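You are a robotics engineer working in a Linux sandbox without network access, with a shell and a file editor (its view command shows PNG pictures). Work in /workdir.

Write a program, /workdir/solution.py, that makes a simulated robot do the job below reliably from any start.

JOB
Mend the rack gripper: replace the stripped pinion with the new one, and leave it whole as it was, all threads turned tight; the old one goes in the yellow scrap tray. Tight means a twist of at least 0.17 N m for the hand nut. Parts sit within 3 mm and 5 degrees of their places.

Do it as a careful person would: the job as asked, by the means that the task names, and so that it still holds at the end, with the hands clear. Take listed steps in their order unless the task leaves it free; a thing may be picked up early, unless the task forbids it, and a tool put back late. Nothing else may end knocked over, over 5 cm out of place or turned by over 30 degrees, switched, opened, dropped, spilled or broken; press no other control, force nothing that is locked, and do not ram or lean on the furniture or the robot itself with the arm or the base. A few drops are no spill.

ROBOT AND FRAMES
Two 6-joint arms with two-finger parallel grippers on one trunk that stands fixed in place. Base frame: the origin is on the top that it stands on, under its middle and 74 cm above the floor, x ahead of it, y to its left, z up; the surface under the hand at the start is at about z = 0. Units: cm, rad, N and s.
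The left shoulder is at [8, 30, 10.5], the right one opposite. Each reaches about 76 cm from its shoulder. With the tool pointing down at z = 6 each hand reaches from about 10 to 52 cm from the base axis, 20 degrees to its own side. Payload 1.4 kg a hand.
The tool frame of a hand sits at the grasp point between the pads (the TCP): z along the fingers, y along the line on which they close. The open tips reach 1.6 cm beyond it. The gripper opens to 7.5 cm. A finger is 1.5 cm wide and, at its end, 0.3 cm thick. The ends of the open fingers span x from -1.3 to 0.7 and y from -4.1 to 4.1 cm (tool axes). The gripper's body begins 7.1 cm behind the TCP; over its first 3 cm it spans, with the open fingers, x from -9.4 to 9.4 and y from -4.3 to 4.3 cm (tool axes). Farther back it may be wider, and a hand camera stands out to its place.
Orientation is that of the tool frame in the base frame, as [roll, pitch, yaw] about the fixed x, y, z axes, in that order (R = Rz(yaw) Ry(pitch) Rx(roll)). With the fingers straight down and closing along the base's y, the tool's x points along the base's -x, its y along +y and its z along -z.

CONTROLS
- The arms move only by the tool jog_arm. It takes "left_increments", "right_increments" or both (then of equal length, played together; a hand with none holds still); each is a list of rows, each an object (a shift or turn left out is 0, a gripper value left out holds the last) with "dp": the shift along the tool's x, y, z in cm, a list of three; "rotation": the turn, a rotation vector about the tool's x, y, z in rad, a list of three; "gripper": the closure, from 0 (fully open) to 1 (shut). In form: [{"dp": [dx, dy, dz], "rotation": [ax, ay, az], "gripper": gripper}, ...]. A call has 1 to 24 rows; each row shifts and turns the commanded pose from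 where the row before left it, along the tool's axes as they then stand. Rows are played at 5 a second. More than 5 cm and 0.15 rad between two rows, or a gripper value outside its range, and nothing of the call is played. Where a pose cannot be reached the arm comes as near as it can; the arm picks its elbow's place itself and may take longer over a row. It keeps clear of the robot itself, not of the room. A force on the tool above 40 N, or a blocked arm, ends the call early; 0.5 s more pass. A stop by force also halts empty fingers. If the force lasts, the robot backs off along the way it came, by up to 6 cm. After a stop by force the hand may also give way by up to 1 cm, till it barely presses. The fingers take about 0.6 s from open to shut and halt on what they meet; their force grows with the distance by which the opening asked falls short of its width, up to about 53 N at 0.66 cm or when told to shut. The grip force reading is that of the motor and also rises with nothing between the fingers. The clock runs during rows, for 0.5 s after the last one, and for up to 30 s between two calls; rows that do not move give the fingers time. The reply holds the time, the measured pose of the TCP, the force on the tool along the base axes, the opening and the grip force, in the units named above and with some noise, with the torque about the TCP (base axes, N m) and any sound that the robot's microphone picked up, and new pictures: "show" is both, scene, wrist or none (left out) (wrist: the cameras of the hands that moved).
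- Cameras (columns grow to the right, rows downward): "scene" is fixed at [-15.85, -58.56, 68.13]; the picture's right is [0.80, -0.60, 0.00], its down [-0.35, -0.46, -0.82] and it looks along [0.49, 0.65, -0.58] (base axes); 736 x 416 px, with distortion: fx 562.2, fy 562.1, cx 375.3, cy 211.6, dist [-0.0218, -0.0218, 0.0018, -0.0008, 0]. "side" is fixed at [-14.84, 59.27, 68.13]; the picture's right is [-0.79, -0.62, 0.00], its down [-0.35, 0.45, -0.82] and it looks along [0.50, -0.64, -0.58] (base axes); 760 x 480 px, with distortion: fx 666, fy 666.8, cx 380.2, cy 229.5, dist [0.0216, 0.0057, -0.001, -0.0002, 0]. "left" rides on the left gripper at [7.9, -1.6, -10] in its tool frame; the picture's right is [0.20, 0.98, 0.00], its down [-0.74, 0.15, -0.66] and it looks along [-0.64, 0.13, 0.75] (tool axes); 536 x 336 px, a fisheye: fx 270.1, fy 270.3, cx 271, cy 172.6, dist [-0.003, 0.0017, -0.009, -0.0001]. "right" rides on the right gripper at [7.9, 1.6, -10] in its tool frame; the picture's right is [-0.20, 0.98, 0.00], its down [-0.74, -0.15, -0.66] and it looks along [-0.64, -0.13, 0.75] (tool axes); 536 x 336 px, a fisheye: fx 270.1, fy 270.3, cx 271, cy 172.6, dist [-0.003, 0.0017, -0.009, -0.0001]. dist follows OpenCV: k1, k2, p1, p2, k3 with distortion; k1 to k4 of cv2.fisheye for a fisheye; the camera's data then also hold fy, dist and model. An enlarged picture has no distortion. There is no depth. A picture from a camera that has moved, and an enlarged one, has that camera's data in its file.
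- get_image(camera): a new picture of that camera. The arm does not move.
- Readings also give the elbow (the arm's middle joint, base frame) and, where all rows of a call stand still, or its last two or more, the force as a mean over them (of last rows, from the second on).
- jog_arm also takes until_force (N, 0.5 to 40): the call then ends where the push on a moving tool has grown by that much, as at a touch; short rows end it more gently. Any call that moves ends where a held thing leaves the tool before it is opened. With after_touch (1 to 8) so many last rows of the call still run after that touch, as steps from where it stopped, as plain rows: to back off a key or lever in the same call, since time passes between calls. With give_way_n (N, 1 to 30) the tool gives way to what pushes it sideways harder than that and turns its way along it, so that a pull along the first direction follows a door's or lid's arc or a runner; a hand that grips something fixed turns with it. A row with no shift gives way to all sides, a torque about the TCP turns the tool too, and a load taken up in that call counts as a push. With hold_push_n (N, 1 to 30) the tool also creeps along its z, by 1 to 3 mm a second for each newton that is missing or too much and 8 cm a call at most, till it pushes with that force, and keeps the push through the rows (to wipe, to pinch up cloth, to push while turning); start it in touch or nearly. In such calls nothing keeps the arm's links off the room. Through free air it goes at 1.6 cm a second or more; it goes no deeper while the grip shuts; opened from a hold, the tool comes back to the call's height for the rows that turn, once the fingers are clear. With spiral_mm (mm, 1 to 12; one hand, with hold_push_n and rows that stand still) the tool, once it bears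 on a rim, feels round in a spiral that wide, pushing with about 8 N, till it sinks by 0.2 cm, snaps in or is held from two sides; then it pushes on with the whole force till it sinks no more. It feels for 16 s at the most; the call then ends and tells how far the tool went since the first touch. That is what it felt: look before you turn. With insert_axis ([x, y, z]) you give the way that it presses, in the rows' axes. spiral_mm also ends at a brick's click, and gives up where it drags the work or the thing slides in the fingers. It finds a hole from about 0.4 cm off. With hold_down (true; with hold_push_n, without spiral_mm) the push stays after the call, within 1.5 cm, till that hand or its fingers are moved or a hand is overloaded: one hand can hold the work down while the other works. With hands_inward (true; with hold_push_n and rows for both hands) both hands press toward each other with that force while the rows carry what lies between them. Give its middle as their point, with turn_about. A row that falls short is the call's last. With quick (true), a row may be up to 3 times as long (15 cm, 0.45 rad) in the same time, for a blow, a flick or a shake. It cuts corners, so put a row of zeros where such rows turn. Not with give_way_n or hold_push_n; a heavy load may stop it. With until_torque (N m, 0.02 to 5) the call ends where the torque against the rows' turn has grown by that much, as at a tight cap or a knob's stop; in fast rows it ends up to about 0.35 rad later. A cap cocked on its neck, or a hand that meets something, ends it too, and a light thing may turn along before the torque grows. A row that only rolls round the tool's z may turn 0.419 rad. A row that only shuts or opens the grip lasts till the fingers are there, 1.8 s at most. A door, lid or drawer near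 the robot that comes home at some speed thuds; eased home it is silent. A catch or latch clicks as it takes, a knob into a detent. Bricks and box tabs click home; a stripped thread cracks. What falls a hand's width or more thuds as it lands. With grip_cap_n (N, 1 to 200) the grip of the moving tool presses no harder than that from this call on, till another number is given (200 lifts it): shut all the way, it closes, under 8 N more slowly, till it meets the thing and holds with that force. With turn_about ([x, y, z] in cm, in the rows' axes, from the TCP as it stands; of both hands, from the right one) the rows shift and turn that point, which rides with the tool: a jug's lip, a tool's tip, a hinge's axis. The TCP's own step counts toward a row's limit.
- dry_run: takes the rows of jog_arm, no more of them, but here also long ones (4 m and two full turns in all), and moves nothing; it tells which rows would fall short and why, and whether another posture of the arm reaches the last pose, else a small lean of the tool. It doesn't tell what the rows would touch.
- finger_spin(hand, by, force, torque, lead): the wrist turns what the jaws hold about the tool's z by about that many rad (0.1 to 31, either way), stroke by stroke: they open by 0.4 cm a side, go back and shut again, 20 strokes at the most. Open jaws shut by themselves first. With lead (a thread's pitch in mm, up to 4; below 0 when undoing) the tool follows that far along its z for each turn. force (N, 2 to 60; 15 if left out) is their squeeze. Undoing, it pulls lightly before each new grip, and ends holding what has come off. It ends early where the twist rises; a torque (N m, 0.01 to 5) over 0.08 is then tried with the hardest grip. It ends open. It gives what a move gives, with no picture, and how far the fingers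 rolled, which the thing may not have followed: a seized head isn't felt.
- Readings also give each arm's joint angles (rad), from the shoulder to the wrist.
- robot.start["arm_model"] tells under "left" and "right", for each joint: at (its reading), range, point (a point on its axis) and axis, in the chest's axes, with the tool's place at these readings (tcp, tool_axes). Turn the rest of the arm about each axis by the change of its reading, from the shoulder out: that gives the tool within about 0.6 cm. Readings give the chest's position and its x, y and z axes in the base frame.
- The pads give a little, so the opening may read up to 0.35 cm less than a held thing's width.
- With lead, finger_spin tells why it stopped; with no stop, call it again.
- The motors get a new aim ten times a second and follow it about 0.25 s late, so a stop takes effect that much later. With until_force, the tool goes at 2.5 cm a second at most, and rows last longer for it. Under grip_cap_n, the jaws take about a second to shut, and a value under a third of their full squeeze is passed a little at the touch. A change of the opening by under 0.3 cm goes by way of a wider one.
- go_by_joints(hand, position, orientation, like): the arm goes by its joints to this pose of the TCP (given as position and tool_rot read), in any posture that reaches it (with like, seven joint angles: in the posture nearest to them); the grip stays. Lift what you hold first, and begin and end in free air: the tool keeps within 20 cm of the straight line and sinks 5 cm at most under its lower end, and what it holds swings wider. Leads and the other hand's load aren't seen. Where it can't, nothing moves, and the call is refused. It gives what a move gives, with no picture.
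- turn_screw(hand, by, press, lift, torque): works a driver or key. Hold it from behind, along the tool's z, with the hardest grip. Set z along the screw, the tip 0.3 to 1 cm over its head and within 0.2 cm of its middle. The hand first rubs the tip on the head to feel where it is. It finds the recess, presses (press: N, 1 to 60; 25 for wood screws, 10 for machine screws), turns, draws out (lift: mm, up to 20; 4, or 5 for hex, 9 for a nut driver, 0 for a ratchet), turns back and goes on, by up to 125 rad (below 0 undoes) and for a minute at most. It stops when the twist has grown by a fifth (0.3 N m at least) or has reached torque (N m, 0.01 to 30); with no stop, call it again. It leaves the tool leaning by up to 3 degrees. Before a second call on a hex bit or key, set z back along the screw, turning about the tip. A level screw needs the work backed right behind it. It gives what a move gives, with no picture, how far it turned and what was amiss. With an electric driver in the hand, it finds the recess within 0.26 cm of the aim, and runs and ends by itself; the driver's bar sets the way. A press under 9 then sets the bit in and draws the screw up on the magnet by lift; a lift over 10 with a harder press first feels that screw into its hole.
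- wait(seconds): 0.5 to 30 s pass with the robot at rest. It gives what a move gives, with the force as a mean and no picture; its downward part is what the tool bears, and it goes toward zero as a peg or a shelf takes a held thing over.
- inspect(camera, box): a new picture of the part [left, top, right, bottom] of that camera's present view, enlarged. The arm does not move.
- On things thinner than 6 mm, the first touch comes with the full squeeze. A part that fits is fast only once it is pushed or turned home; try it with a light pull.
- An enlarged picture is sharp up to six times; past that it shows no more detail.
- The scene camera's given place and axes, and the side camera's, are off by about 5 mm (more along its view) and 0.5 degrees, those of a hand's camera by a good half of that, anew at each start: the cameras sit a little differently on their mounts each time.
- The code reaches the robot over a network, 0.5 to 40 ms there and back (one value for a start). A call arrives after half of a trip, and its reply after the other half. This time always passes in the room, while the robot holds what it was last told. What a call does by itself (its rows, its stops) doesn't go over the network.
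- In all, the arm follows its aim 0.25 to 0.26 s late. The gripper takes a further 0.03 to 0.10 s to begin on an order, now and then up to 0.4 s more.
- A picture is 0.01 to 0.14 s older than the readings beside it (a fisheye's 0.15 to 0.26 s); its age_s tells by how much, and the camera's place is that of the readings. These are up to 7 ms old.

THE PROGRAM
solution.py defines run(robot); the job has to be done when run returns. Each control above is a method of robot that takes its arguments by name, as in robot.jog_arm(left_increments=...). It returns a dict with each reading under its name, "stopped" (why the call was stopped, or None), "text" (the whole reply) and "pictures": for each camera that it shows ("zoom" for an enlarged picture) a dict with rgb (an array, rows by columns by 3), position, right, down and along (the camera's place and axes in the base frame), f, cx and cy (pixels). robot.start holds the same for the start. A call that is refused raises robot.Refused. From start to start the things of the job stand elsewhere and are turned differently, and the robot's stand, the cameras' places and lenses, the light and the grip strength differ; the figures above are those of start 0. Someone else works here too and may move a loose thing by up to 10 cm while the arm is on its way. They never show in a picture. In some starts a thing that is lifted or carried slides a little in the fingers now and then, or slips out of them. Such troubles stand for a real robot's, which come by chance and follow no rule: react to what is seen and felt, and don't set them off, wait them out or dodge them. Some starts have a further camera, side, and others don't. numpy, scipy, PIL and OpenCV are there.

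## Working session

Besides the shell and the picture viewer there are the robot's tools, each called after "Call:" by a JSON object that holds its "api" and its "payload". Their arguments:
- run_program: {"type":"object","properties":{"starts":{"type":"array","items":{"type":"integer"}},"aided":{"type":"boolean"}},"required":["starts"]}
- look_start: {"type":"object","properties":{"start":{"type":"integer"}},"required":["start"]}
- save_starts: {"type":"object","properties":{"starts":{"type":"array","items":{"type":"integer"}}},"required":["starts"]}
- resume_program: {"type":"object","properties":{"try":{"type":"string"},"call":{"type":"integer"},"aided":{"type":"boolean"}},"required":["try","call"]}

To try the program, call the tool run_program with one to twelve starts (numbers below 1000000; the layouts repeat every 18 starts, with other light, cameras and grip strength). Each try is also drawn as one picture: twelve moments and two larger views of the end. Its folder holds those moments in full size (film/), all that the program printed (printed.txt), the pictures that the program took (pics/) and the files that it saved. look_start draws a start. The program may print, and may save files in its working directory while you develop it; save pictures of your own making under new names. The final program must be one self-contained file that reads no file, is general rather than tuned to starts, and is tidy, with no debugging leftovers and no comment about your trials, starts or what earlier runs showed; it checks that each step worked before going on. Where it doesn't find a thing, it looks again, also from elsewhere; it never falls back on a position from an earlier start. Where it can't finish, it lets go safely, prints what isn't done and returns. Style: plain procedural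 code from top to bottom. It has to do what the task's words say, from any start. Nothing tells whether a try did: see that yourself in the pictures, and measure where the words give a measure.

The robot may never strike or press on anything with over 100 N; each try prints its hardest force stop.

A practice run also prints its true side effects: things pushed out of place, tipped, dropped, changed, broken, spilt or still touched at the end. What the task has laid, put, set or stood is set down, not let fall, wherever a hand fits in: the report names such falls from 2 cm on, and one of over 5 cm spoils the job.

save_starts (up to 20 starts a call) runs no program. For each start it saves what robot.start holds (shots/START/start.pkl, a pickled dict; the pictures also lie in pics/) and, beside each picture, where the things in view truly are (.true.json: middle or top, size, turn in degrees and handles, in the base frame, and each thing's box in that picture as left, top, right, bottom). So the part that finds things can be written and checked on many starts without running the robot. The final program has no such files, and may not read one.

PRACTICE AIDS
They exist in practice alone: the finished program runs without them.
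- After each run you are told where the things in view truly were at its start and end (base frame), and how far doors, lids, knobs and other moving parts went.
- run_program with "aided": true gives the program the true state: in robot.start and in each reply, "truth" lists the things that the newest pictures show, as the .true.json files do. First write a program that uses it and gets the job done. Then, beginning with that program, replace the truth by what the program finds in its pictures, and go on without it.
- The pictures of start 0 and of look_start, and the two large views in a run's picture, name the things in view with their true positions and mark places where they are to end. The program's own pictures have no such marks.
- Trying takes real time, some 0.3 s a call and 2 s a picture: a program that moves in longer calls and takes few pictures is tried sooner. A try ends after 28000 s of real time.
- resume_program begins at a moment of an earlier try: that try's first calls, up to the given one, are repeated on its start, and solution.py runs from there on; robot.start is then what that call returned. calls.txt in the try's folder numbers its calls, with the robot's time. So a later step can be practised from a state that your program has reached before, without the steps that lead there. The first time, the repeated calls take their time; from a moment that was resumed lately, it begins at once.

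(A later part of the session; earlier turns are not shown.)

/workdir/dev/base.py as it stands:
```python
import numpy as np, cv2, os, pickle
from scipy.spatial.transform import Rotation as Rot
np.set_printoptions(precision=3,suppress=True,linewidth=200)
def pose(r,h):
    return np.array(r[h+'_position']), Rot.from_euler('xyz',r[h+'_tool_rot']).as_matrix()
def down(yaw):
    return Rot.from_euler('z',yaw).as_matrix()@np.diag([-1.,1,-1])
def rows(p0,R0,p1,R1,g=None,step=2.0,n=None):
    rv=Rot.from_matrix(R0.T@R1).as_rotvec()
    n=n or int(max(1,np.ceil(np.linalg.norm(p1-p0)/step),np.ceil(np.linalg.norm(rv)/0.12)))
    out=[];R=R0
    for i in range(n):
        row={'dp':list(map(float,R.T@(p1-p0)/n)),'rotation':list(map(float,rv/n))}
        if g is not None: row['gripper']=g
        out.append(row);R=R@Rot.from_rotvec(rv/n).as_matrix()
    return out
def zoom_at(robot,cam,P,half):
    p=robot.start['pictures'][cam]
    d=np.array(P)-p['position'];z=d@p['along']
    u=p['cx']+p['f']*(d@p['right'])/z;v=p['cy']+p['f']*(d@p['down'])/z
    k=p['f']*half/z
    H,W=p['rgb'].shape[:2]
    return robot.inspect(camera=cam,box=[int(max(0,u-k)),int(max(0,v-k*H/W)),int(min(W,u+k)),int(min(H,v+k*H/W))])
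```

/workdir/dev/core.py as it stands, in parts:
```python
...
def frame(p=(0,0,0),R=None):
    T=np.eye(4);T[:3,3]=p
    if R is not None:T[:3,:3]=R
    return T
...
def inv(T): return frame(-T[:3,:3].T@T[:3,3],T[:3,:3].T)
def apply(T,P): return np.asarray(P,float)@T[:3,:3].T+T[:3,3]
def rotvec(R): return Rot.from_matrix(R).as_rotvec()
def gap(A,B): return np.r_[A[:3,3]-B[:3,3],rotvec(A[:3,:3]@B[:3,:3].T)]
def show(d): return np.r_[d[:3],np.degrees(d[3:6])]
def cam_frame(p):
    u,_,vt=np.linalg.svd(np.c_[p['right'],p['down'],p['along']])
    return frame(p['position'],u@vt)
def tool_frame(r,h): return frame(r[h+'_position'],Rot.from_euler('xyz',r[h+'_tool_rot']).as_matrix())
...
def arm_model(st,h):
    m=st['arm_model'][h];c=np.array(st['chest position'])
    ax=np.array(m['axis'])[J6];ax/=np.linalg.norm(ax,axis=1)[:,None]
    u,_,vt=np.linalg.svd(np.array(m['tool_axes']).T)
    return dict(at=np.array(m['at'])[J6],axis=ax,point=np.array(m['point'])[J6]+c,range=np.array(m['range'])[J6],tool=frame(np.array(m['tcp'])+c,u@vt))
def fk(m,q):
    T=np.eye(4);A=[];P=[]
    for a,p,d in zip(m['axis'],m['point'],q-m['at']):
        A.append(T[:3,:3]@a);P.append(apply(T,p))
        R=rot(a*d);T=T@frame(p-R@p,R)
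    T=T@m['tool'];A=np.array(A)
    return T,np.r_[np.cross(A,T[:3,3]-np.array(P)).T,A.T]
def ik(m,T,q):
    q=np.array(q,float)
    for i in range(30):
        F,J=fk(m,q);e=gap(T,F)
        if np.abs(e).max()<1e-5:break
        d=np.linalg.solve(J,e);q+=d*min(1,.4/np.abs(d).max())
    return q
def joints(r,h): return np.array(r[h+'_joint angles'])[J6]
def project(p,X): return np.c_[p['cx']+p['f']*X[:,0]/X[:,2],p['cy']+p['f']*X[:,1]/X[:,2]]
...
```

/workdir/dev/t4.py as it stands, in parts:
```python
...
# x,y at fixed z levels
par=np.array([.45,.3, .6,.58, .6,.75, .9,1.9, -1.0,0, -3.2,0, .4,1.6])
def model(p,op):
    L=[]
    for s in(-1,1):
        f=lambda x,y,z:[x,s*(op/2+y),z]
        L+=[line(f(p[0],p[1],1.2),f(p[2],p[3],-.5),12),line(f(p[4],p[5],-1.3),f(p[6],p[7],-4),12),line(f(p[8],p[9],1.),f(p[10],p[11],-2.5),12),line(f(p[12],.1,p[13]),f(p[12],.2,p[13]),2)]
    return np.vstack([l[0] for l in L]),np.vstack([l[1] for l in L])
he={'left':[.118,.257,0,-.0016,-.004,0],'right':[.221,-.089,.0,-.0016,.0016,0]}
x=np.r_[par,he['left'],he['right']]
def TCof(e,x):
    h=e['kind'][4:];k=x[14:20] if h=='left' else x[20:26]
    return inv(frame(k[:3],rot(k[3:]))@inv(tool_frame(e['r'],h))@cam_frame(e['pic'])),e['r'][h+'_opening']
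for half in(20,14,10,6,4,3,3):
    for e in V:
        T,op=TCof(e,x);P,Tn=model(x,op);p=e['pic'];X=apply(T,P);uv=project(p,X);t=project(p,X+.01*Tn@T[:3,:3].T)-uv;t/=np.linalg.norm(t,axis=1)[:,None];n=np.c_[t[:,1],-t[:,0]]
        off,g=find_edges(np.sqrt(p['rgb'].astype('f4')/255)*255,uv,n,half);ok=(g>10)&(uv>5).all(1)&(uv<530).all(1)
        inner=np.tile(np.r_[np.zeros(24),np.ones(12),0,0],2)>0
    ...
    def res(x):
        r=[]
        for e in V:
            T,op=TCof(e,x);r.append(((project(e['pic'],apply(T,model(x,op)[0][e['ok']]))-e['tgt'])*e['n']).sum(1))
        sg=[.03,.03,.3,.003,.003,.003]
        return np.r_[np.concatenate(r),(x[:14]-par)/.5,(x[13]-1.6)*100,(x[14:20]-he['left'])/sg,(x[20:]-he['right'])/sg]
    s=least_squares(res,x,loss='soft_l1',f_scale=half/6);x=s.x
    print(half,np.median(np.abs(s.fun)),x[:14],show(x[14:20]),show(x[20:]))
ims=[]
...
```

View /workdir/v/a.png

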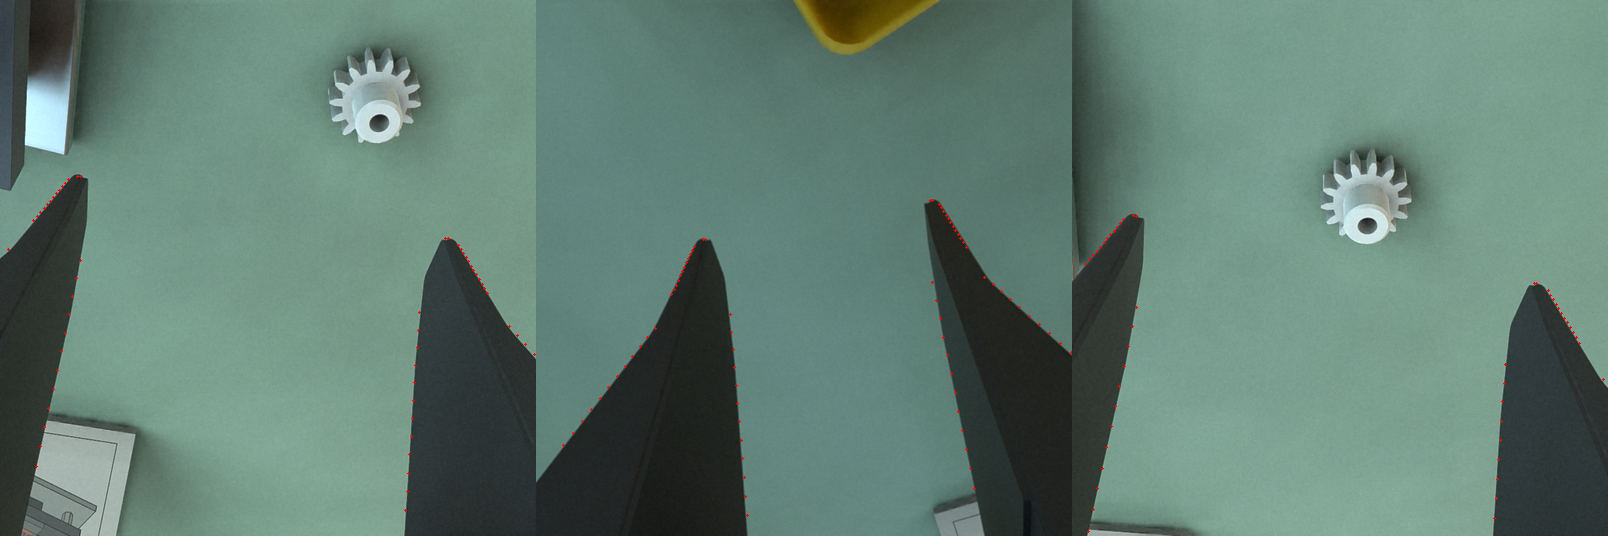

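```bash
cd /workdir; cat > dev/t5.py <<'E'
import sys; sys.path.insert(0,'/workdir/dev')
from core import *
ims=[]
for s in range(18):
    st=pickle.load(open(f'shots/{s}/start.pkl','rb'))
    o=[]
    for h in('left','right'):
        p=st['pictures'][h];TC=inv(tool_frame(st,h))@cam_frame(p);o+=[TC[:3,3],np.degrees(rotvec(TC[:3,:3])),p['f'],p['cx'],p['cy'],p['rgb'].shape[:2]]
        if h=='left':ims.append(cv2.resize(p['rgb'][:,:,::-1],(402,252)))
    print(s,*o[:6],o[6],st['pictures']['scene']['rgb'].shape[:2],st['pictures']['scene']['f'], st['arm_model']['left']['range'][4],st['arm_model']['left']['point'][0])
cv2.imwrite('v/a.png',np.vstack([np.hstack(ims[i*4:i*4+4]) for i in range(4)]))
E
python3 dev/t5.py
```

```text
0 [ 7.829 -1.73  -9.961] [-34.373 -27.933  74.732] 270.1 271.0 172.6 (336, 536) [  7.904   1.574 -10.017] (416, 736) 562.2 [-1.53589, 1.53589] [6.0, 30.0, -4.09]
1 [ 7.825 -1.714 -9.984] [-34.212 -28.057  74.673] 270.1 271.0 172.6 (336, 536) [  7.889   1.608 -10.009] (416, 736) 562.2 [-1.53589, 1.53589] [6.0, 30.0, -4.09]
2 [ 7.861 -1.781 -9.972] [-34.468 -27.958  74.768] 270.1 271.0 172.6 (336, 536) [  7.924   1.594 -10.071] (416, 736) 562.2 [-1.53589, 1.53589] [6.0, 30.0, -4.09]
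3 [ 7.821 -1.533 -9.974] [-34.246 -27.88   74.791] 270.1 271.0 172.6 (336, 536) [  7.793   1.644 -10.017] (416, 736) 544.8 [-1.53589, 1.53589] [6.0, 30.0, -4.09]
4 [  7.761  -1.601 -10.011] [-34.362 -27.951  74.722] 270.1 271.0 172.6 (336, 536) [  7.832   1.571 -10.046] (416, 736) 537.0 [-1.53589, 1.53589] [6.0, 30.0, -4.09]
5 [ 7.952 -1.603 -9.975] [-34.408 -27.926  74.845] 270.1 271.0 172.6 (336, 536) [  7.872   1.703 -10.008] (416, 736) 562.2 [-1.53589, 1.53589] [6.0, 30.0, -4.09]
6 [ 7.819 -1.739 -9.995] [-34.314 -27.886  74.607] 270.1 271.0 172.6 (336, 536) [  7.904   1.584 -10.015] (416, 736) 562.2 [-1.53589, 1.53589] [6.0, 30.0, -4.09]
7 [ 8.021 -1.692 -9.941] [-34.32  -27.95   74.741] 270.1 271.0 172.6 (336, 536) [  7.911   1.659 -10.041] (416, 736) 562.2 [-1.53589, 1.53589] [6.0, 30.0, -4.09]
8 [ 7.913 -1.713 -9.954] [-34.229 -27.983  74.738] 270.1 271.0 172.6 (336, 536) [  7.933   1.614 -10.018] (416, 736) 562.2 [-1.53589, 1.53589] [6.0, 30.0, -4.09]
9 [ 7.972 -1.543 -9.957] [-34.414 -27.879  74.658] 270.1 271.0 172.6 (336, 536) [  7.848   1.719 -10.031] (416, 736) 562.2 [-1.53589, 1.53589] [6.0, 30.0, -4.09]
10 [ 7.803 -1.599 -9.988] [-34.221 -27.999  74.711] 270.1 271.0 172.6 (336, 536) [  7.842   1.591 -10.031] (416, 736) 535.5 [-1.53589, 1.53589] [6.0, 30.0, -4.09]
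11 [ 7.961 -1.6   -9.976] [-34.368 -27.959  74.601] 270.1 271.0 172.6 (336, 536) [  7.884   1.654 -10.048] (416, 736) 562.2 [-1.53589, 1.53589] [6.0, 30.0, -4.09]
12 [ 7.842 -1.513 -9.971] [-34.273 -28.061  74.748] 270.1 271.0 172.6 (336, 536) [  7.803   1.672 -10.061] (416, 736) 518.3 [-1.53589, 1.53589] [6.0, 30.0, -4.09]
13 [ 7.876 -1.768 -9.973] [-34.198 -27.926  74.733] 270.1 271.0 172.6 (336, 536) [  7.914   1.594 -10.037] (416, 736) 513.7 [-1.53589, 1.53589] [6.0, 30.0, -4.09]
14 [ 7.761 -1.541 -9.957] [-34.256 -27.98   74.757] 270.1 271.0 172.6 (336, 536) [  7.835   1.624 -10.039] (416, 736) 562.2 [-1.53589, 1.53589] [6.0, 30.0, -4.09]
15 [ 7.88  -1.5   -9.966] [-34.347 -28.006  74.674] 270.1 271.0 172.6 (336, 536) [  7.823   1.684 -10.03 ] (416, 736) 562.2 [-1.53589, 1.53589] [6.0, 30.0, -4.09]
16 [ 7.946 -1.717 -9.951] [-34.335 -27.951  74.75 ] 270.1 271.0 172.6 (336, 536) [  7.962   1.621 -10.016] (416, 736) 562.2 [-1.53589, 1.53589] [6.0, 30.0, -4.09]
17 [  7.921  -1.553 -10.006] [-34.32  -27.962  74.682] 270.1 271.0 172.6 (336, 536) [  7.839   1.699 -10.026] (416, 736) 562.2 [-1.53589, 1.53589] [6.0, 30.0, -4.09]
```

View /workdir/v/a.png

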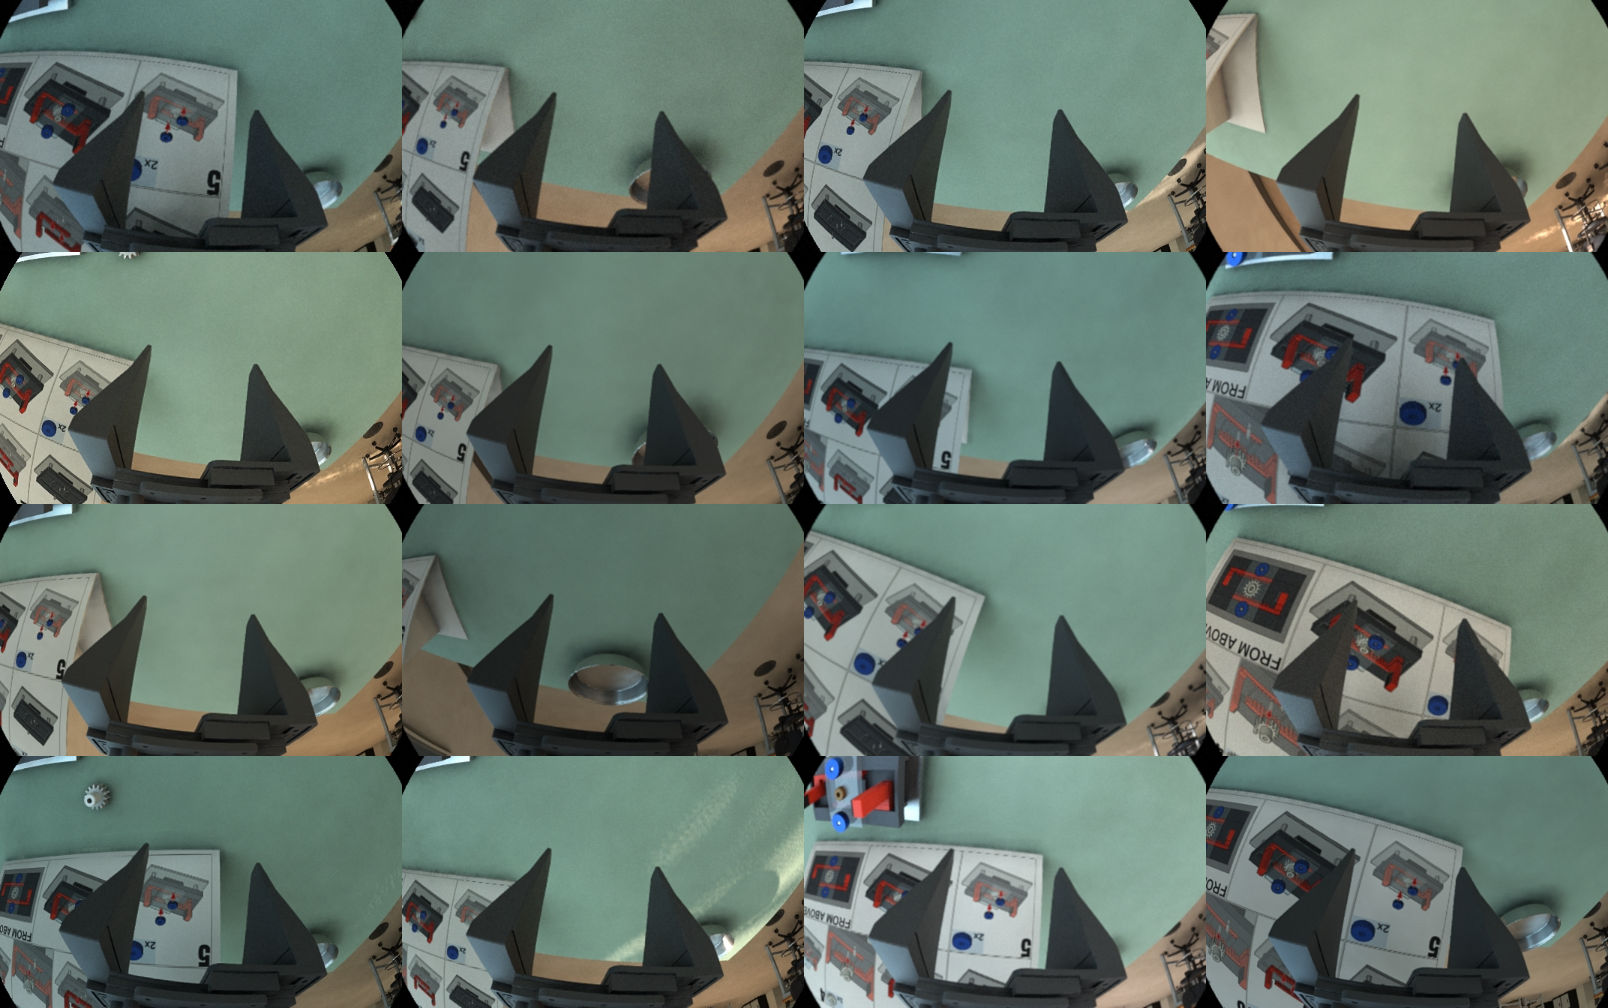

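```bash
cd /workdir; python3 - <<'E'
s=open('dev/t4.py').read()
s=s.replace("par=np.array([.45,.3, .6,.58, .6,.75, .9,1.9, -1.0,0, -3.2,0, .4,1.6])","par=np.tile([.68,.23, .74,.5, .8,.6, .97,1.6, -.95,0, -3.9,0, .5,1.6],2)")
s=s.replace("def model(p,op):","def model(pp,op):").replace("        f=lambda","        p=pp[:14] if s<0 else pp[14:28]\n        f=lambda")
s=s.replace("x[14:20]","x[28:34]").replace("x[20:26]","x[34:40]").replace("x[20:]","x[34:]").replace("x[:14]-par","x[:28]-par").replace("(x[13]-1.6)*100","(x[13]-1.6)*100,(x[27]-1.6)*100").replace("x[:14],show","'\\n',x[:14],'\\n',x[14:28],show")
s=s.replace("ims=[]","for e in V:\n    T,op=TCof(e,x);r=np.full(76,np.nan);r[e['ok']]=((project(e['pic'],apply(T,model(x,op)[0][e['ok']]))-e['tgt'])*e['n']).sum(1);print(e['kind'],op,np.array2string(r[[0,5,11,12,17,23,24,30,35,36,38,43,49,50,55,61,62,68,73,74]],precision=1))\nims=[]")
s=s.replace("for half in(20,14,10,6,4,3,3):","for half in(20,14,10,6,6,4):")
open('dev/t4.py','w').write(s)
E
python3 dev/t4.py | tail -15
```

```text
4 0.746795574763042 
 [ 0.688  0.222  0.735  0.477  0.792  0.563  0.968  1.559 -0.908 -0.078 -3.919  0.064  0.541  1.6  ] 
 [ 0.674  0.268  0.747  0.537  0.851  0.594  0.994  1.65  -1.079 -0.019 -4.019  0.131  0.519  1.6  ] [ 0.09   0.297 -0.175  0.967 -0.322  0.979] [ 0.25  -0.152  0.08  -0.142  0.176 -0.308]
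fingleft 7.5 [-0.3 -0.5 -0.9 -1.6  nan  nan  0.7 -0.9 -0.2  0.9  0.8  0.9  1.   1.7  nan  nan -0.9  0.2 -0.3  0.8]
fingleft 4.51 [ 0.2  0.2  0.1  0.1 -1.1  nan  0.5 -0.7  0.3  1.3 -1.3 -1.4 -1.7 -1.5 -0.5  0.2 -2.  -1.  -1.6  0.4]
fingleft 2.3 [ 1.   1.1  1.2  1.5  0.5  0.4  nan  nan  nan  0.9 -3.  -3.5 -4.1  nan -3.7 -3.9  nan  nan  nan  0.5]
fingleft 0.0 [-0.8 -0.7 -0.5  0.3 -0.   0.4  nan  nan  nan -0.8  2.5  2.   1.3 -0.2  0.2 -0.4  nan  nan  nan -1.9]
fingright 7.5 [-0.8 -0.7 -0.7 -1.2  nan  nan  0.9 -0.3  0.2 -0.4 -0.   0.4  0.9  nan  nan  nan -1.1  0.4 -0.   0.8]
fingright 4.51 [-0.   0.3  0.7  0.6 -0.4 -1.3  1.4  0.5  1.5 -0.4 -1.1 -1.  -0.9 -1.3  1.1  nan -0.8  0.3 -0.3  0.4]
fingright 2.3 [ 1.5  2.   2.7  3.1  2.1  2.1  nan  nan  nan -0.5 -2.8 -3.  -3.2  nan -2.4 -2.1  nan  nan  nan  0. ]
fingright 0.0 [-2.  -1.4 -0.8  0.1 -0.3  0.2  nan  nan  nan -0.   1.8  1.6  1.2 -1.1  0.3  0.1  nan  nan  nan -0.6]
fingleft 7.5 [-0.2 -0.3 -0.7  nan  nan  nan  1.3 -0.3  nan  0.7  1.5  1.6  1.8  nan  nan  nan -0.7  0.7  nan  1.4]
fingleft 5.01 [ 1.7  1.6  1.6  1.5 -0.1  nan  1.8  0.5  nan  1.8 -0.4 -0.5 -0.7 -0.5  0.6  nan -1.   0.   nan -0. ]
fingleft 2.6 [ 2.3  2.5  2.7  2.6  0.9  0.5  nan  nan  nan -0.9 -0.2 -0.6 -1.1 -1.4  0.1  0.3  nan  nan  nan  2.4]
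fingleft 0.0 [-1.9 -1.8 -1.8 -1.4 -2.3 -2.1  nan  nan  nan -3.4  2.8  2.3  1.5  0.1  1.   0.4  nan  nan  nan -0.3]
```

```bash
cd /workdir; python3 - <<'E'
s=open('dev/t4.py').read()
s=s.replace("x=np.r_[par,he['left'],he['right']]","x=np.r_[par,he['left'],he['right'],np.zeros(24)]\nfor i,e in enumerate(V):e['i']=i")
s=s.replace("@inv(tool_frame(e['r'],h))@cam_frame(e['pic'])),e['r'][h+'_opening']","@inv(tool_frame(e['r'],h))@cam_frame(e['pic']))@frame([0,x[52+e['i']],0]),e['r'][h+'_opening']+x[40+e['i']]")
s=s.replace("x[34:]","x[34:40]").replace("/sg]","/sg,x[40:52]/np.tile([.005,.3,.3,.3],3),x[52:]/.02]")
s=s.replace("ims=[]","print(x[40:52],x[52:]);ims=[]")
s=s.replace("par=np.tile([.68,.23, .74,.5, .8,.6, .97,1.6, -.95,0, -3.9,0, .5,1.6],2)","par=np.tile([.68,.23, .74,.5, .8,.6, .97,1.6, -.95,0, -3.9,0, .5,1.6],2)").replace("(x[13]-1.6)*100,","(x[13]-1.6)*100,(x[:14]-x[14:28])*300,")
open('dev/t4.py','w').write(s)
E
python3 dev/t4.py | tail -16
```

```text
4 0.15174961870396841 
 [ 0.661  0.243  0.666  0.544  0.698  0.655  0.707  1.779 -0.727 -0.093 -3.82   0.069  0.489  1.6  ] 
 [ 0.662  0.244  0.666  0.545  0.698  0.655  0.707  1.779 -0.728 -0.093 -3.82   0.069  0.488  1.6  ] [ 0.095  0.245 -0.259 -0.181 -0.24  -0.031] [ 0.248 -0.167  0.036  0.146  0.098 -0.021]
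fingleft 7.501315516266814 [ 0.  -0.  -0.   0.1  nan  nan  1.6 -0.3  0.5 -0.4 -0.1 -0.1 -0.1 -0.2  nan  nan -1.1  0.3 -0.5  1. ]
fingleft 4.562589200723966 [-0.1 -0.1 -0.   0.5  0.1  nan  1.  -0.5  0.4  1.1 -0.1 -0.  -0.  -0.1 -0.  -0.1 -1.1  0.4 -0.4  0.3]
fingleft 2.397538368759245 [-0.1 -0.1 -0.1  0.5  0.   0.2  nan  nan  nan  0.9  0.   0.1  0.  -0.3  0.  -0.1  nan  nan  nan -0.2]
fingleft -0.07990055300394822 [-0.2 -0.2 -0.2  0.6  0.2  0.4  nan  nan  nan  0.3  0.2  0.2  0.1 -0.2 -0.1 -0.3  nan  nan  nan -1.2]
fingright 7.500093235423974 [ 0.1  0.  -0.  -0.   nan  nan  1.2 -0.2  0.4 -1.   0.1  0.1  0.1  nan  nan  nan -1.6  0.2 -0.6  0.4]
fingright 4.548007654325191 [-0.2 -0.2 -0.1 -0.  -0.1  0.1  1.2 -0.   0.9 -0.7 -0.1 -0.1 -0.  -0.3  0.3  nan -1.5  0.2 -0.6 -0.2]
fingright 2.397838632127538 [-0.  -0.1 -0.   0.2  0.   0.1  nan  nan  nan  0.1 -0.2 -0.1  0.  -0.5  0.1  0.1  nan  nan  nan -0.8]
fingright -0.07881660577398295 [-0.1 -0.1 -0.1  0.3  0.   0.3  nan  nan  nan  1.3  0.2  0.3  0.2 -0.6 -0.1 -0.3  nan  nan  nan -0.6]
fingleft 7.498560053706367 [-0.3 -0.2 -0.3  nan  nan  nan  1.9 -0.1  0.6 -0.7  0.   0.1  0.   nan  nan  nan -1.3  0.3  nan  1.6]
fingleft 5.065340194144096 [ 0.1  0.1  0.2  0.6  0.1  nan  1.1 -0.7  nan  1.2 -0.1 -0.1 -0.1 -0.4 -0.3  nan -0.9  0.7  nan  0.1]
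fingleft 2.639465774930776 [ 0.1  0.4  0.5  0.5 -0.5 -0.4  nan  nan  nan -1.  -0.2 -0.3 -0.3 -0.1  0.4  0.2  nan  nan  nan  2.8]
fingleft -0.11725441127196308 [ 0.   0.3  0.2  0.6 -0.3 -0.1  nan  nan  nan -1.1 -0.  -0.1 -0.1 -0.3  0.2 -0.1  nan  nan  nan  0.7]
[ 0.001  0.053  0.098 -0.08   0.     0.038  0.098 -0.079 -0.001  0.055  0.039 -0.117] [ 0.02   0.019  0.021 -0.03  -0.003  0.002  0.005  0.005  0.01  -0.002 -0.023 -0.02 ]
```

```bash
cd /workdir; cat > solution.py <<'E'
import sys; sys.path.insert(0,'/workdir/dev')
from base import down
from core import *
def run(robot):
    rng=np.random.default_rng(0)
    for h,s in (('left',1),('right',-1)):
        m=arm_model(robot.start,h)
        r=robot.go_by_joints(hand=h,position=[26,22*s,12.5],orientation=[np.pi,0,np.pi])
        C=[frame([26,22*s,12.5],down(0))];T0=C[0].copy()
        def play(Ts):
            rs=[]
            for T in Ts:
                D=inv(C[0])@T;rs.append({'dp':list(map(float,D[:3,3])),'rotation':list(map(float,rotvec(D[:3,:3])))});C[0]=T
            return robot.jog_arm(**{h+'_increments':rs})
        q0=ik(m,T0,joints(r,h))
        db=np.array([5,11,6,-8,8,8])*1e-3
        variants={'none':[0,0],
          'a':[3*(1-k/10)*(-1)**k for k in range(11)],
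          'b':[2*(1-k/10)*(-1)**k for k in range(11)],
          'c':[2*(1-k/20)*(-1)**k for k in range(21)],
          'd':[1.6*(1-(k//2)/10)*(-1)**(k//2) for k in range(21)],
          'e':[1.2*(-1)**k for k in range(10)]+[0],
          'f':[1.2*(1-k/20)*(-1)**k for k in range(21)],
          'app':[-4,-4,-3,-2,-1,0,0]}
        for n,amps in variants.items():
            E=[];Q=[]
            for t in range(8):
                q=q0+rng.normal(size=6)*.006
                r=play([fk(m,q+a*db)[0] for a in amps])
                T=tool_frame(r,h);E.append(show(gap(T,C[0])));Q.append(1000*(ik(m,T,q)-q))
            print(h,n,'mean',np.mean(E,0),'sd',np.std(E,0),'joint sd',np.std(Q,0).round(1),r['clock'])
E
```

```text
(no output)
```

Call:
{"api": "run_program", "payload": {"starts": [13,6], "aided": true}}

```text
start 13: the program ran to its end; ended at 405 s after 130 calls; force stops 0; side effects: none; picture: runs/006_start13/film.png
truly, at the start (base frame, cm): finger rack middle [29.7, 6.8, 7.0], turned -90.0 degrees; finger rack middle [28.3, 3.2, 7.0], turned 90.0 degrees; new pinion middle [29.1, 23.7, 1.2], turned -11.0 degrees; gear cover middle [29.0, 5.0, 5.6], turned -90.0 degrees; hand nut middle [25.7, 5.0, 6.6], turned -90.0 degrees; hand nut middle [32.3, 5.0, 6.6], turned -90.0 degrees; stripped pinion middle [29.0, 5.0, 5.3], turned -90.0 degrees; yellow scrap tray top [18.9, -17.3, 0.4], turned -75.0 degrees; scrap tray middle [18.9, -17.3, 1.5], turned -75.0 degrees; gripper housing middle [29.0, 5.0, 3.6], turned -90.0 degrees; parts bin middle [62.0, -47.0, 6.3], turned -94.0 degrees; leaflet middle [62.6, -2.1, 13.3], turned -88.0 degrees; steel parts dish middle [63.0, 55.0, 2.1], turned -90.0 degrees
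truly, at the end (base frame, cm): finger rack middle [29.7, 6.8, 7.0], turned -90.0 degrees; finger rack middle [28.3, 3.2, 7.0], turned 90.0 degrees; new pinion middle [29.1, 23.7, 1.2], turned -11.0 degrees; gear cover middle [29.0, 5.0, 5.6], turned -90.0 degrees; hand nut middle [25.7, 5.0, 6.6], turned -90.0 degrees; hand nut middle [32.3, 5.0, 6.6], turned -90.0 degrees; stripped pinion middle [29.0, 5.0, 5.3], turned -90.0 degrees; yellow scrap tray top [18.9, -17.3, 0.4], turned -75.0 degrees; scrap tray middle [18.9, -17.3, 1.5], turned -75.0 degrees; gripper housing middle [29.0, 5.0, 3.6], turned -90.0 degrees; leaflet middle [62.6, -2.1, 13.3], turned -88.0 degrees
left none mean [ 0.076 -0.056  0.013 -0.144  0.222 -0.159] sd [0.184 0.089 0.073 0.129 0.448 0.218] joint sd [4.2 3.2 4.1 5.1 1.5 2.3] 8.5
left a mean [-0.078  0.017 -0.133  0.087  0.247  0.042] sd [0.041 0.04  0.039 0.064 0.12  0.126] joint sd [1.5 1.1 1.6 1.5 1.  3.1] 30.2
left b mean [-0.064 -0.01  -0.163  0.066  0.108  0.03 ] sd [0.092 0.027 0.069 0.097 0.165 0.138] joint sd [1.8 1.1 3.8 1.7 1.3 2.7] 51.9
left c mean [-0.046 -0.038 -0.168  0.045 -0.003 -0.029] sd [0.063 0.031 0.054 0.108 0.155 0.094] joint sd [0.9 1.  2.1 1.3 1.4 1.4] 89.7
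left d mean [-0.108  0.028 -0.206  0.09   0.197  0.085] sd [0.052 0.032 0.036 0.138 0.095 0.08 ] joint sd [1.9 1.3 1.9 0.6 2.2 2. ] 127.4
left e mean [-0.123 -0.008 -0.14  -0.038  0.279  0.04 ] sd [0.086 0.027 0.053 0.09  0.175 0.129] joint sd [1.5 0.7 2.8 1.4 1.1 1.9] 149.2
left f mean [-0.093 -0.058 -0.135 -0.079  0.039  0.035] sd [0.036 0.039 0.07  0.1   0.124 0.136] joint sd [1.4 1.4 2.2 0.7 1.1 2. ] 187.0
left app mean [-0.096 -0.045  0.157 -0.599 -0.324 -0.077] sd [0.023 0.017 0.064 0.127 0.085 0.107] joint sd [1.5 1.3 1.5 1.8 2.  1.9] 202.4
right none mean [ 0.037  0.104  0.066  0.236 -0.054  0.188] sd [0.096 0.086 0.112 0.191 0.406 0.349] joint sd [4.3 6.  3.  3.7 3.2 4.3] 210.8
right a mean [-0.114 -0.024 -0.039  0.003  0.229  0.074] sd [0.029 0.017 0.036 0.06  0.101 0.145] joint sd [1.2 1.4 1.8 1.9 1.  1.9] 232.5
right b mean [-0.084  0.016 -0.105 -0.062  0.163  0.055] sd [0.066 0.034 0.063 0.087 0.209 0.185] joint sd [2.1 2.2 2.5 1.6 1.5 1.9] 254.2
right c mean [-0.148 -0.039 -0.095 -0.079  0.221  0.065] sd [0.053 0.026 0.045 0.062 0.132 0.107] joint sd [1.  1.6 2.1 1.2 1.6 2. ] 292.0
right d mean [-0.143 -0.077 -0.079 -0.123  0.269 -0.102] sd [0.022 0.026 0.032 0.055 0.089 0.118] joint sd [1.1 1.2 1.3 1.6 1.2 1.6] 329.8
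right e mean [-0.233 -0.061 -0.029 -0.047  0.273 -0.002] sd [0.052 0.04  0.083 0.085 0.184 0.167] joint sd [1.3 2.1 3.1 2.  1.4 2.8] 351.6
right f mean [-0.269 -0.054 -0.033 -0.104  0.238 -0.066] sd [0.07  0.035 0.085 0.077 0.206 0.129] joint sd [1.7 2.6 3.1 0.9 1.1 0.9] 389.4
right app mean [-0.236 -0.028  0.383  0.539 -0.278  0.041] sd [0.026 0.018 0.042 0.154 0.133 0.096] joint sd [2.3 1.8 1.8 1.5 2.8 2.3] 404.7

start 6: the program ran to its end; ended at 407 s after 130 calls; force stops 0; side effects: none; picture: runs/006_start6/film.png
truly, at the start (base frame, cm): finger rack middle [29.7, 16.8, 7.0], turned -90.0 degrees; finger rack middle [28.3, 13.2, 7.0], turned 90.0 degrees; new pinion middle [26.7, 33.3, 1.2], turned 23.0 degrees; gear cover middle [29.0, 15.0, 5.6], turned -90.0 degrees; hand nut middle [25.7, 15.0, 6.6], turned -90.0 degrees; hand nut middle [32.3, 15.0, 6.6], turned -90.0 degrees; stripped pinion middle [29.0, 15.0, 5.3], turned -90.0 degrees; yellow scrap tray top [16.8, -7.8, 0.4], turned -120.0 degrees; gripper housing middle [29.0, 15.0, 3.6], turned -90.0 degrees; parts bin middle [62.0, -37.0, 6.3], turned -94.0 degrees; leaflet middle [60.2, 6.6, 13.3], turned -87.0 degrees; scrap tray middle [16.8, -7.8, 1.5], turned -120.0 degrees; steel parts dish middle [63.0, 65.0, 2.1], turned -90.0 degrees
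truly, at the end (base frame, cm): finger rack middle [29.7, 16.8, 7.0], turned -90.0 degrees; finger rack middle [28.3, 13.2, 7.0], turned 90.0 degrees; new pinion middle [26.7, 33.3, 1.2], turned 23.0 degrees; gear cover middle [29.0, 15.0, 5.6], turned -90.0 degrees; hand nut middle [25.7, 15.0, 6.6], turned -90.0 degrees; hand nut middle [32.3, 15.0, 6.6], turned -90.0 degrees; stripped pinion middle [29.0, 15.0, 5.3], turned -90.0 degrees; yellow scrap tray top [16.8, -7.8, 0.4], turned -120.0 degrees; gripper housing middle [29.0, 15.0, 3.6], turned -90.0 degrees; scrap tray middle [16.8, -7.8, 1.5], turned -120.0 degrees; leaflet middle [60.2, 6.6, 13.3], turned -87.0 degrees; parts bin middle [62.0, -37.0, 6.3], turned -94.0 degrees
left none mean [ 0.037  0.023 -0.019 -0.051  0.229 -0.067] sd [0.169 0.083 0.085 0.168 0.449 0.216] joint sd [3.8 2.5 3.5 5.  2.2 2. ] 8.6
left a mean [-0.07   0.032 -0.111 -0.002  0.24  -0.058] sd [0.036 0.021 0.035 0.053 0.092 0.085] joint sd [1.4 1.7 1.  1.3 1.  1.1] 30.4
left b mean [-0.061  0.028 -0.127  0.052  0.18  -0.077] sd [0.073 0.038 0.072 0.104 0.171 0.16 ] joint sd [2.  1.  3.2 1.3 1.8 1.9] 52.2
left c mean [-0.077 -0.004 -0.108  0.067  0.097  0.014] sd [0.05  0.035 0.053 0.053 0.132 0.067] joint sd [1.4 1.6 2.1 1.2 0.8 1.3] 90.1
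left d mean [-0.099  0.011 -0.124  0.017  0.133  0.051] sd [0.048 0.02  0.028 0.074 0.1   0.088] joint sd [1.2 2.4 2.4 1.3 1.5 2. ] 128.0
left e mean [-0.16  -0.015 -0.033 -0.088  0.265  0.003] sd [0.062 0.026 0.039 0.081 0.165 0.104] joint sd [1.6 2.  2.1 1.4 1.1 1.5] 149.9
left f mean [-0.112 -0.044 -0.013 -0.063  0.053  0.065] sd [0.057 0.038 0.039 0.068 0.112 0.149] joint sd [2.3 2.2 2.3 0.7 0.8 1.3] 187.8
left app mean [-0.085 -0.029  0.327 -0.521 -0.383 -0.049] sd [0.029 0.024 0.058 0.064 0.183 0.122] joint sd [1.5 2.7 1.2 1.  1.2 2. ] 203.2
right none mean [ 0.029  0.095 -0.01   0.2    0.126  0.222] sd [0.094 0.094 0.088 0.151 0.415 0.295] joint sd [4.6 6.3 3.7 4.2 3.1 3.6] 211.8
right a mean [-0.114 -0.015 -0.049 -0.061  0.136  0.044] sd [0.066 0.04  0.046 0.087 0.166 0.068] joint sd [1.  1.3 2.7 1.8 1.4 1.2] 233.6
right b mean [-0.101 -0.011 -0.114 -0.034  0.263 -0.004] sd [0.049 0.062 0.046 0.083 0.111 0.154] joint sd [2.8 0.6 2.5 1.2 1.7 1.9] 255.4
right c mean [-0.103 -0.03  -0.088 -0.043  0.071  0.101] sd [0.05  0.037 0.05  0.064 0.198 0.129] joint sd [1.9 1.2 1.8 1.  1.3 1.9] 293.3
right d mean [-0.134 -0.088 -0.057 -0.087  0.176 -0.029] sd [0.057 0.038 0.055 0.063 0.174 0.131] joint sd [1.8 1.4 2.  2.1 0.5 1.1] 331.2
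right e mean [-0.178 -0.088 -0.007 -0.098  0.187  0.021] sd [0.074 0.042 0.064 0.056 0.187 0.138] joint sd [2.  0.9 2.8 1.1 1.2 2. ] 353.2
right f mean [-0.233 -0.072 -0.071 -0.089  0.331 -0.11 ] sd [0.062 0.023 0.074 0.104 0.142 0.163] joint sd [2.  2.1 3.2 2.  1.6 2.4] 391.1
right app mean [-0.22  -0.081  0.374  0.616 -0.32   0.086] sd [0.038 0.042 0.023 0.097 0.109 0.091] joint sd [2.5 1.3 1.8 2.  1.9 1.7] 406.5
```

```bash
cd /workdir; cat runs/006*/printed.txt runs/007*/printed.txt | cut -c1-300
```

```text
left none mean [ 0.076 -0.056  0.013 -0.144  0.222 -0.159] sd [0.184 0.089 0.073 0.129 0.448 0.218] joint sd [4.2 3.2 4.1 5.1 1.5 2.3] 8.5
left a mean [-0.078  0.017 -0.133  0.087  0.247  0.042] sd [0.041 0.04  0.039 0.064 0.12  0.126] joint sd [1.5 1.1 1.6 1.5 1.  3.1] 30.2
left b mean [-0.064 -0.01  -0.163  0.066  0.108  0.03 ] sd [0.092 0.027 0.069 0.097 0.165 0.138] joint sd [1.8 1.1 3.8 1.7 1.3 2.7] 51.9
left c mean [-0.046 -0.038 -0.168  0.045 -0.003 -0.029] sd [0.063 0.031 0.054 0.108 0.155 0.094] joint sd [0.9 1.  2.1 1.3 1.4 1.4] 89.7
left d mean [-0.108  0.028 -0.206  0.09   0.197  0.085] sd [0.052 0.032 0.036 0.138 0.095 0.08 ] joint sd [1.9 1.3 1.9 0.6 2.2 2. ] 127.4
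left e mean [-0.123 -0.008 -0.14  -0.038  0.279  0.04 ] sd [0.086 0.027 0.053 0.09  0.175 0.129] joint sd [1.5 0.7 2.8 1.4 1.1 1.9] 149.2
left f mean [-0.093 -0.058 -0.135 -0.079  0.039  0.035] sd [0.036 0.039 0.07  0.1   0.124 0.136] joint sd [1.4 1.4 2.2 0.7 1.1 2. ] 187.0
left app mean [-0.096 -0.045  0.157 -0.599 -0.324 -0.077] sd [0.023 0.017 0.064 0.127 0.085 0.107] joint sd [1.5 1.3 1.5 1.8 2.  1.9] 202.4
right none mean [ 0.037  0.104  0.066  0.236 -0.054  0.188] sd [0.096 0.086 0.112 0.191 0.406 0.349] joint sd [4.3 6.  3.  3.7 3.2 4.3] 210.8
right a mean [-0.114 -0.024 -0.039  0.003  0.229  0.074] sd [0.029 0.017 0.036 0.06  0.101 0.145] joint sd [1.2 1.4 1.8 1.9 1.  1.9] 232.5
right b mean [-0.084  0.016 -0.105 -0.062  0.163  0.055] sd [0.066 0.034 0.063 0.087 0.209 0.185] joint sd [2.1 2.2 2.5 1.6 1.5 1.9] 254.2
right c mean [-0.148 -0.039 -0.095 -0.079  0.221  0.065] sd [0.053 0.026 0.045 0.062 0.132 0.107] joint sd [1.  1.6 2.1 1.2 1.6 2. ] 292.0
right d mean [-0.143 -0.077 -0.079 -0.123  0.269 -0.102] sd [0.022 0.026 0.032 0.055 0.089 0.118] joint sd [1.1 1.2 1.3 1.6 1.2 1.6] 329.8
right e mean [-0.233 -0.061 -0.029 -0.047  0.273 -0.002] sd [0.052 0.04  0.083 0.085 0.184 0.167] joint sd [1.3 2.1 3.1 2.  1.4 2.8] 351.6
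right f mean [-0.269 -0.054 -0.033 -0.104  0.238 -0.066] sd [0.07  0.035 0.085 0.077 0.206 0.129] joint sd [1.7 2.6 3.1 0.9 1.1 0.9] 389.4
right app mean [-0.236 -0.028  0.383  0.539 -0.278  0.041] sd [0.026 0.018 0.042 0.154 0.133 0.096] joint sd [2.3 1.8 1.8 1.5 2.8 2.3] 404.7
left none mean [ 0.037  0.023 -0.019 -0.051  0.229 -0.067] sd [0.169 0.083 0.085 0.168 0.449 0.216] joint sd [3.8 2.5 3.5 5.  2.2 2. ] 8.6
left a mean [-0.07   0.032 -0.111 -0.002  0.24  -0.058] sd [0.036 0.021 0.035 0.053 0.092 0.085] joint sd [1.4 1.7 1.  1.3 1.  1.1] 30.4
left b mean [-0.061  0.028 -0.127  0.052  0.18  -0.077] sd [0.073 0.038 0.072 0.104 0.171 0.16 ] joint sd [2.  1.  3.2 1.3 1.8 1.9] 52.2
left c mean [-0.077 -0.004 -0.108  0.067  0.097  0.014] sd [0.05  0.035 0.053 0.053 0.132 0.067] joint sd [1.4 1.6 2.1 1.2 0.8 1.3] 90.1
left d mean [-0.099  0.011 -0.124  0.017  0.133  0.051] sd [0.048 0.02  0.028 0.074 0.1   0.088] joint sd [1.2 2.4 2.4 1.3 1.5 2. ] 128.0
left e mean [-0.16  -0.015 -0.033 -0.088  0.265  0.003] sd [0.062 0.026 0.039 0.081 0.165 0.104] joint sd [1.6 2.  2.1 1.4 1.1 1.5] 149.9
left f mean [-0.112 -0.044 -0.013 -0.063  0.053  0.065] sd [0.057 0.038 0.039 0.068 0.112 0.149] joint sd [2.3 2.2 2.3 0.7 0.8 1.3] 187.8
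left app mean [-0.085 -0.029  0.327 -0.521 -0.383 -0.049] sd [0.029 0.024 0.058 0.064 0.183 0.122] joint sd [1.5 2.7 1.2 1.  1.2 2. ] 203.2
right none mean [ 0.029  0.095 -0.01   0.2    0.126  0.222] sd [0.094 0.094 0.088 0.151 0.415 0.295] joint sd [4.6 6.3 3.7 4.2 3.1 3.6] 211.8
right a mean [-0.114 -0.015 -0.049 -0.061  0.136  0.044] sd [0.066 0.04  0.046 0.087 0.166 0.068] joint sd [1.  1.3 2.7 1.8 1.4 1.2] 233.6
right b mean [-0.101 -0.011 -0.114 -0.034  0.263 -0.004] sd [0.049 0.062 0.046 0.083 0.111 0.154] joint sd [2.8 0.6 2.5 1.2 1.7 1.9] 255.4
right c mean [-0.103 -0.03  -0.088 -0.043  0.071  0.101] sd [0.05  0.037 0.05  0.064 0.198 0.129] joint sd [1.9 1.2 1.8 1.  1.3 1.9] 293.3
right d mean [-0.134 -0.088 -0.057 -0.087  0.176 -0.029] sd [0.057 0.038 0.055 0.063 0.174 0.131] joint sd [1.8 1.4 2.  2.1 0.5 1.1] 331.2
right e mean [-0.178 -0.088 -0.007 -0.098  0.187  0.021] sd [0.074 0.042 0.064 0.056 0.187 0.138] joint sd [2.  0.9 2.8 1.1 1.2 2. ] 353.2
right f mean [-0.233 -0.072 -0.071 -0.089  0.331 -0.11 ] sd [0.062 0.023 0.074 0.104 0.142 0.163] joint sd [2.  2.1 3.2 2.  1.6 2.4] 391.1
right app mean [-0.22  -0.081  0.374  0.616 -0.32   0.086] sd [0.038 0.042 0.023 0.097 0.109 0.091] joint sd [2.5 1.3 1.8 2.  1.9 1.7] 406.5cat: 'runs/007*/printed.txt': No such file or directory
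```

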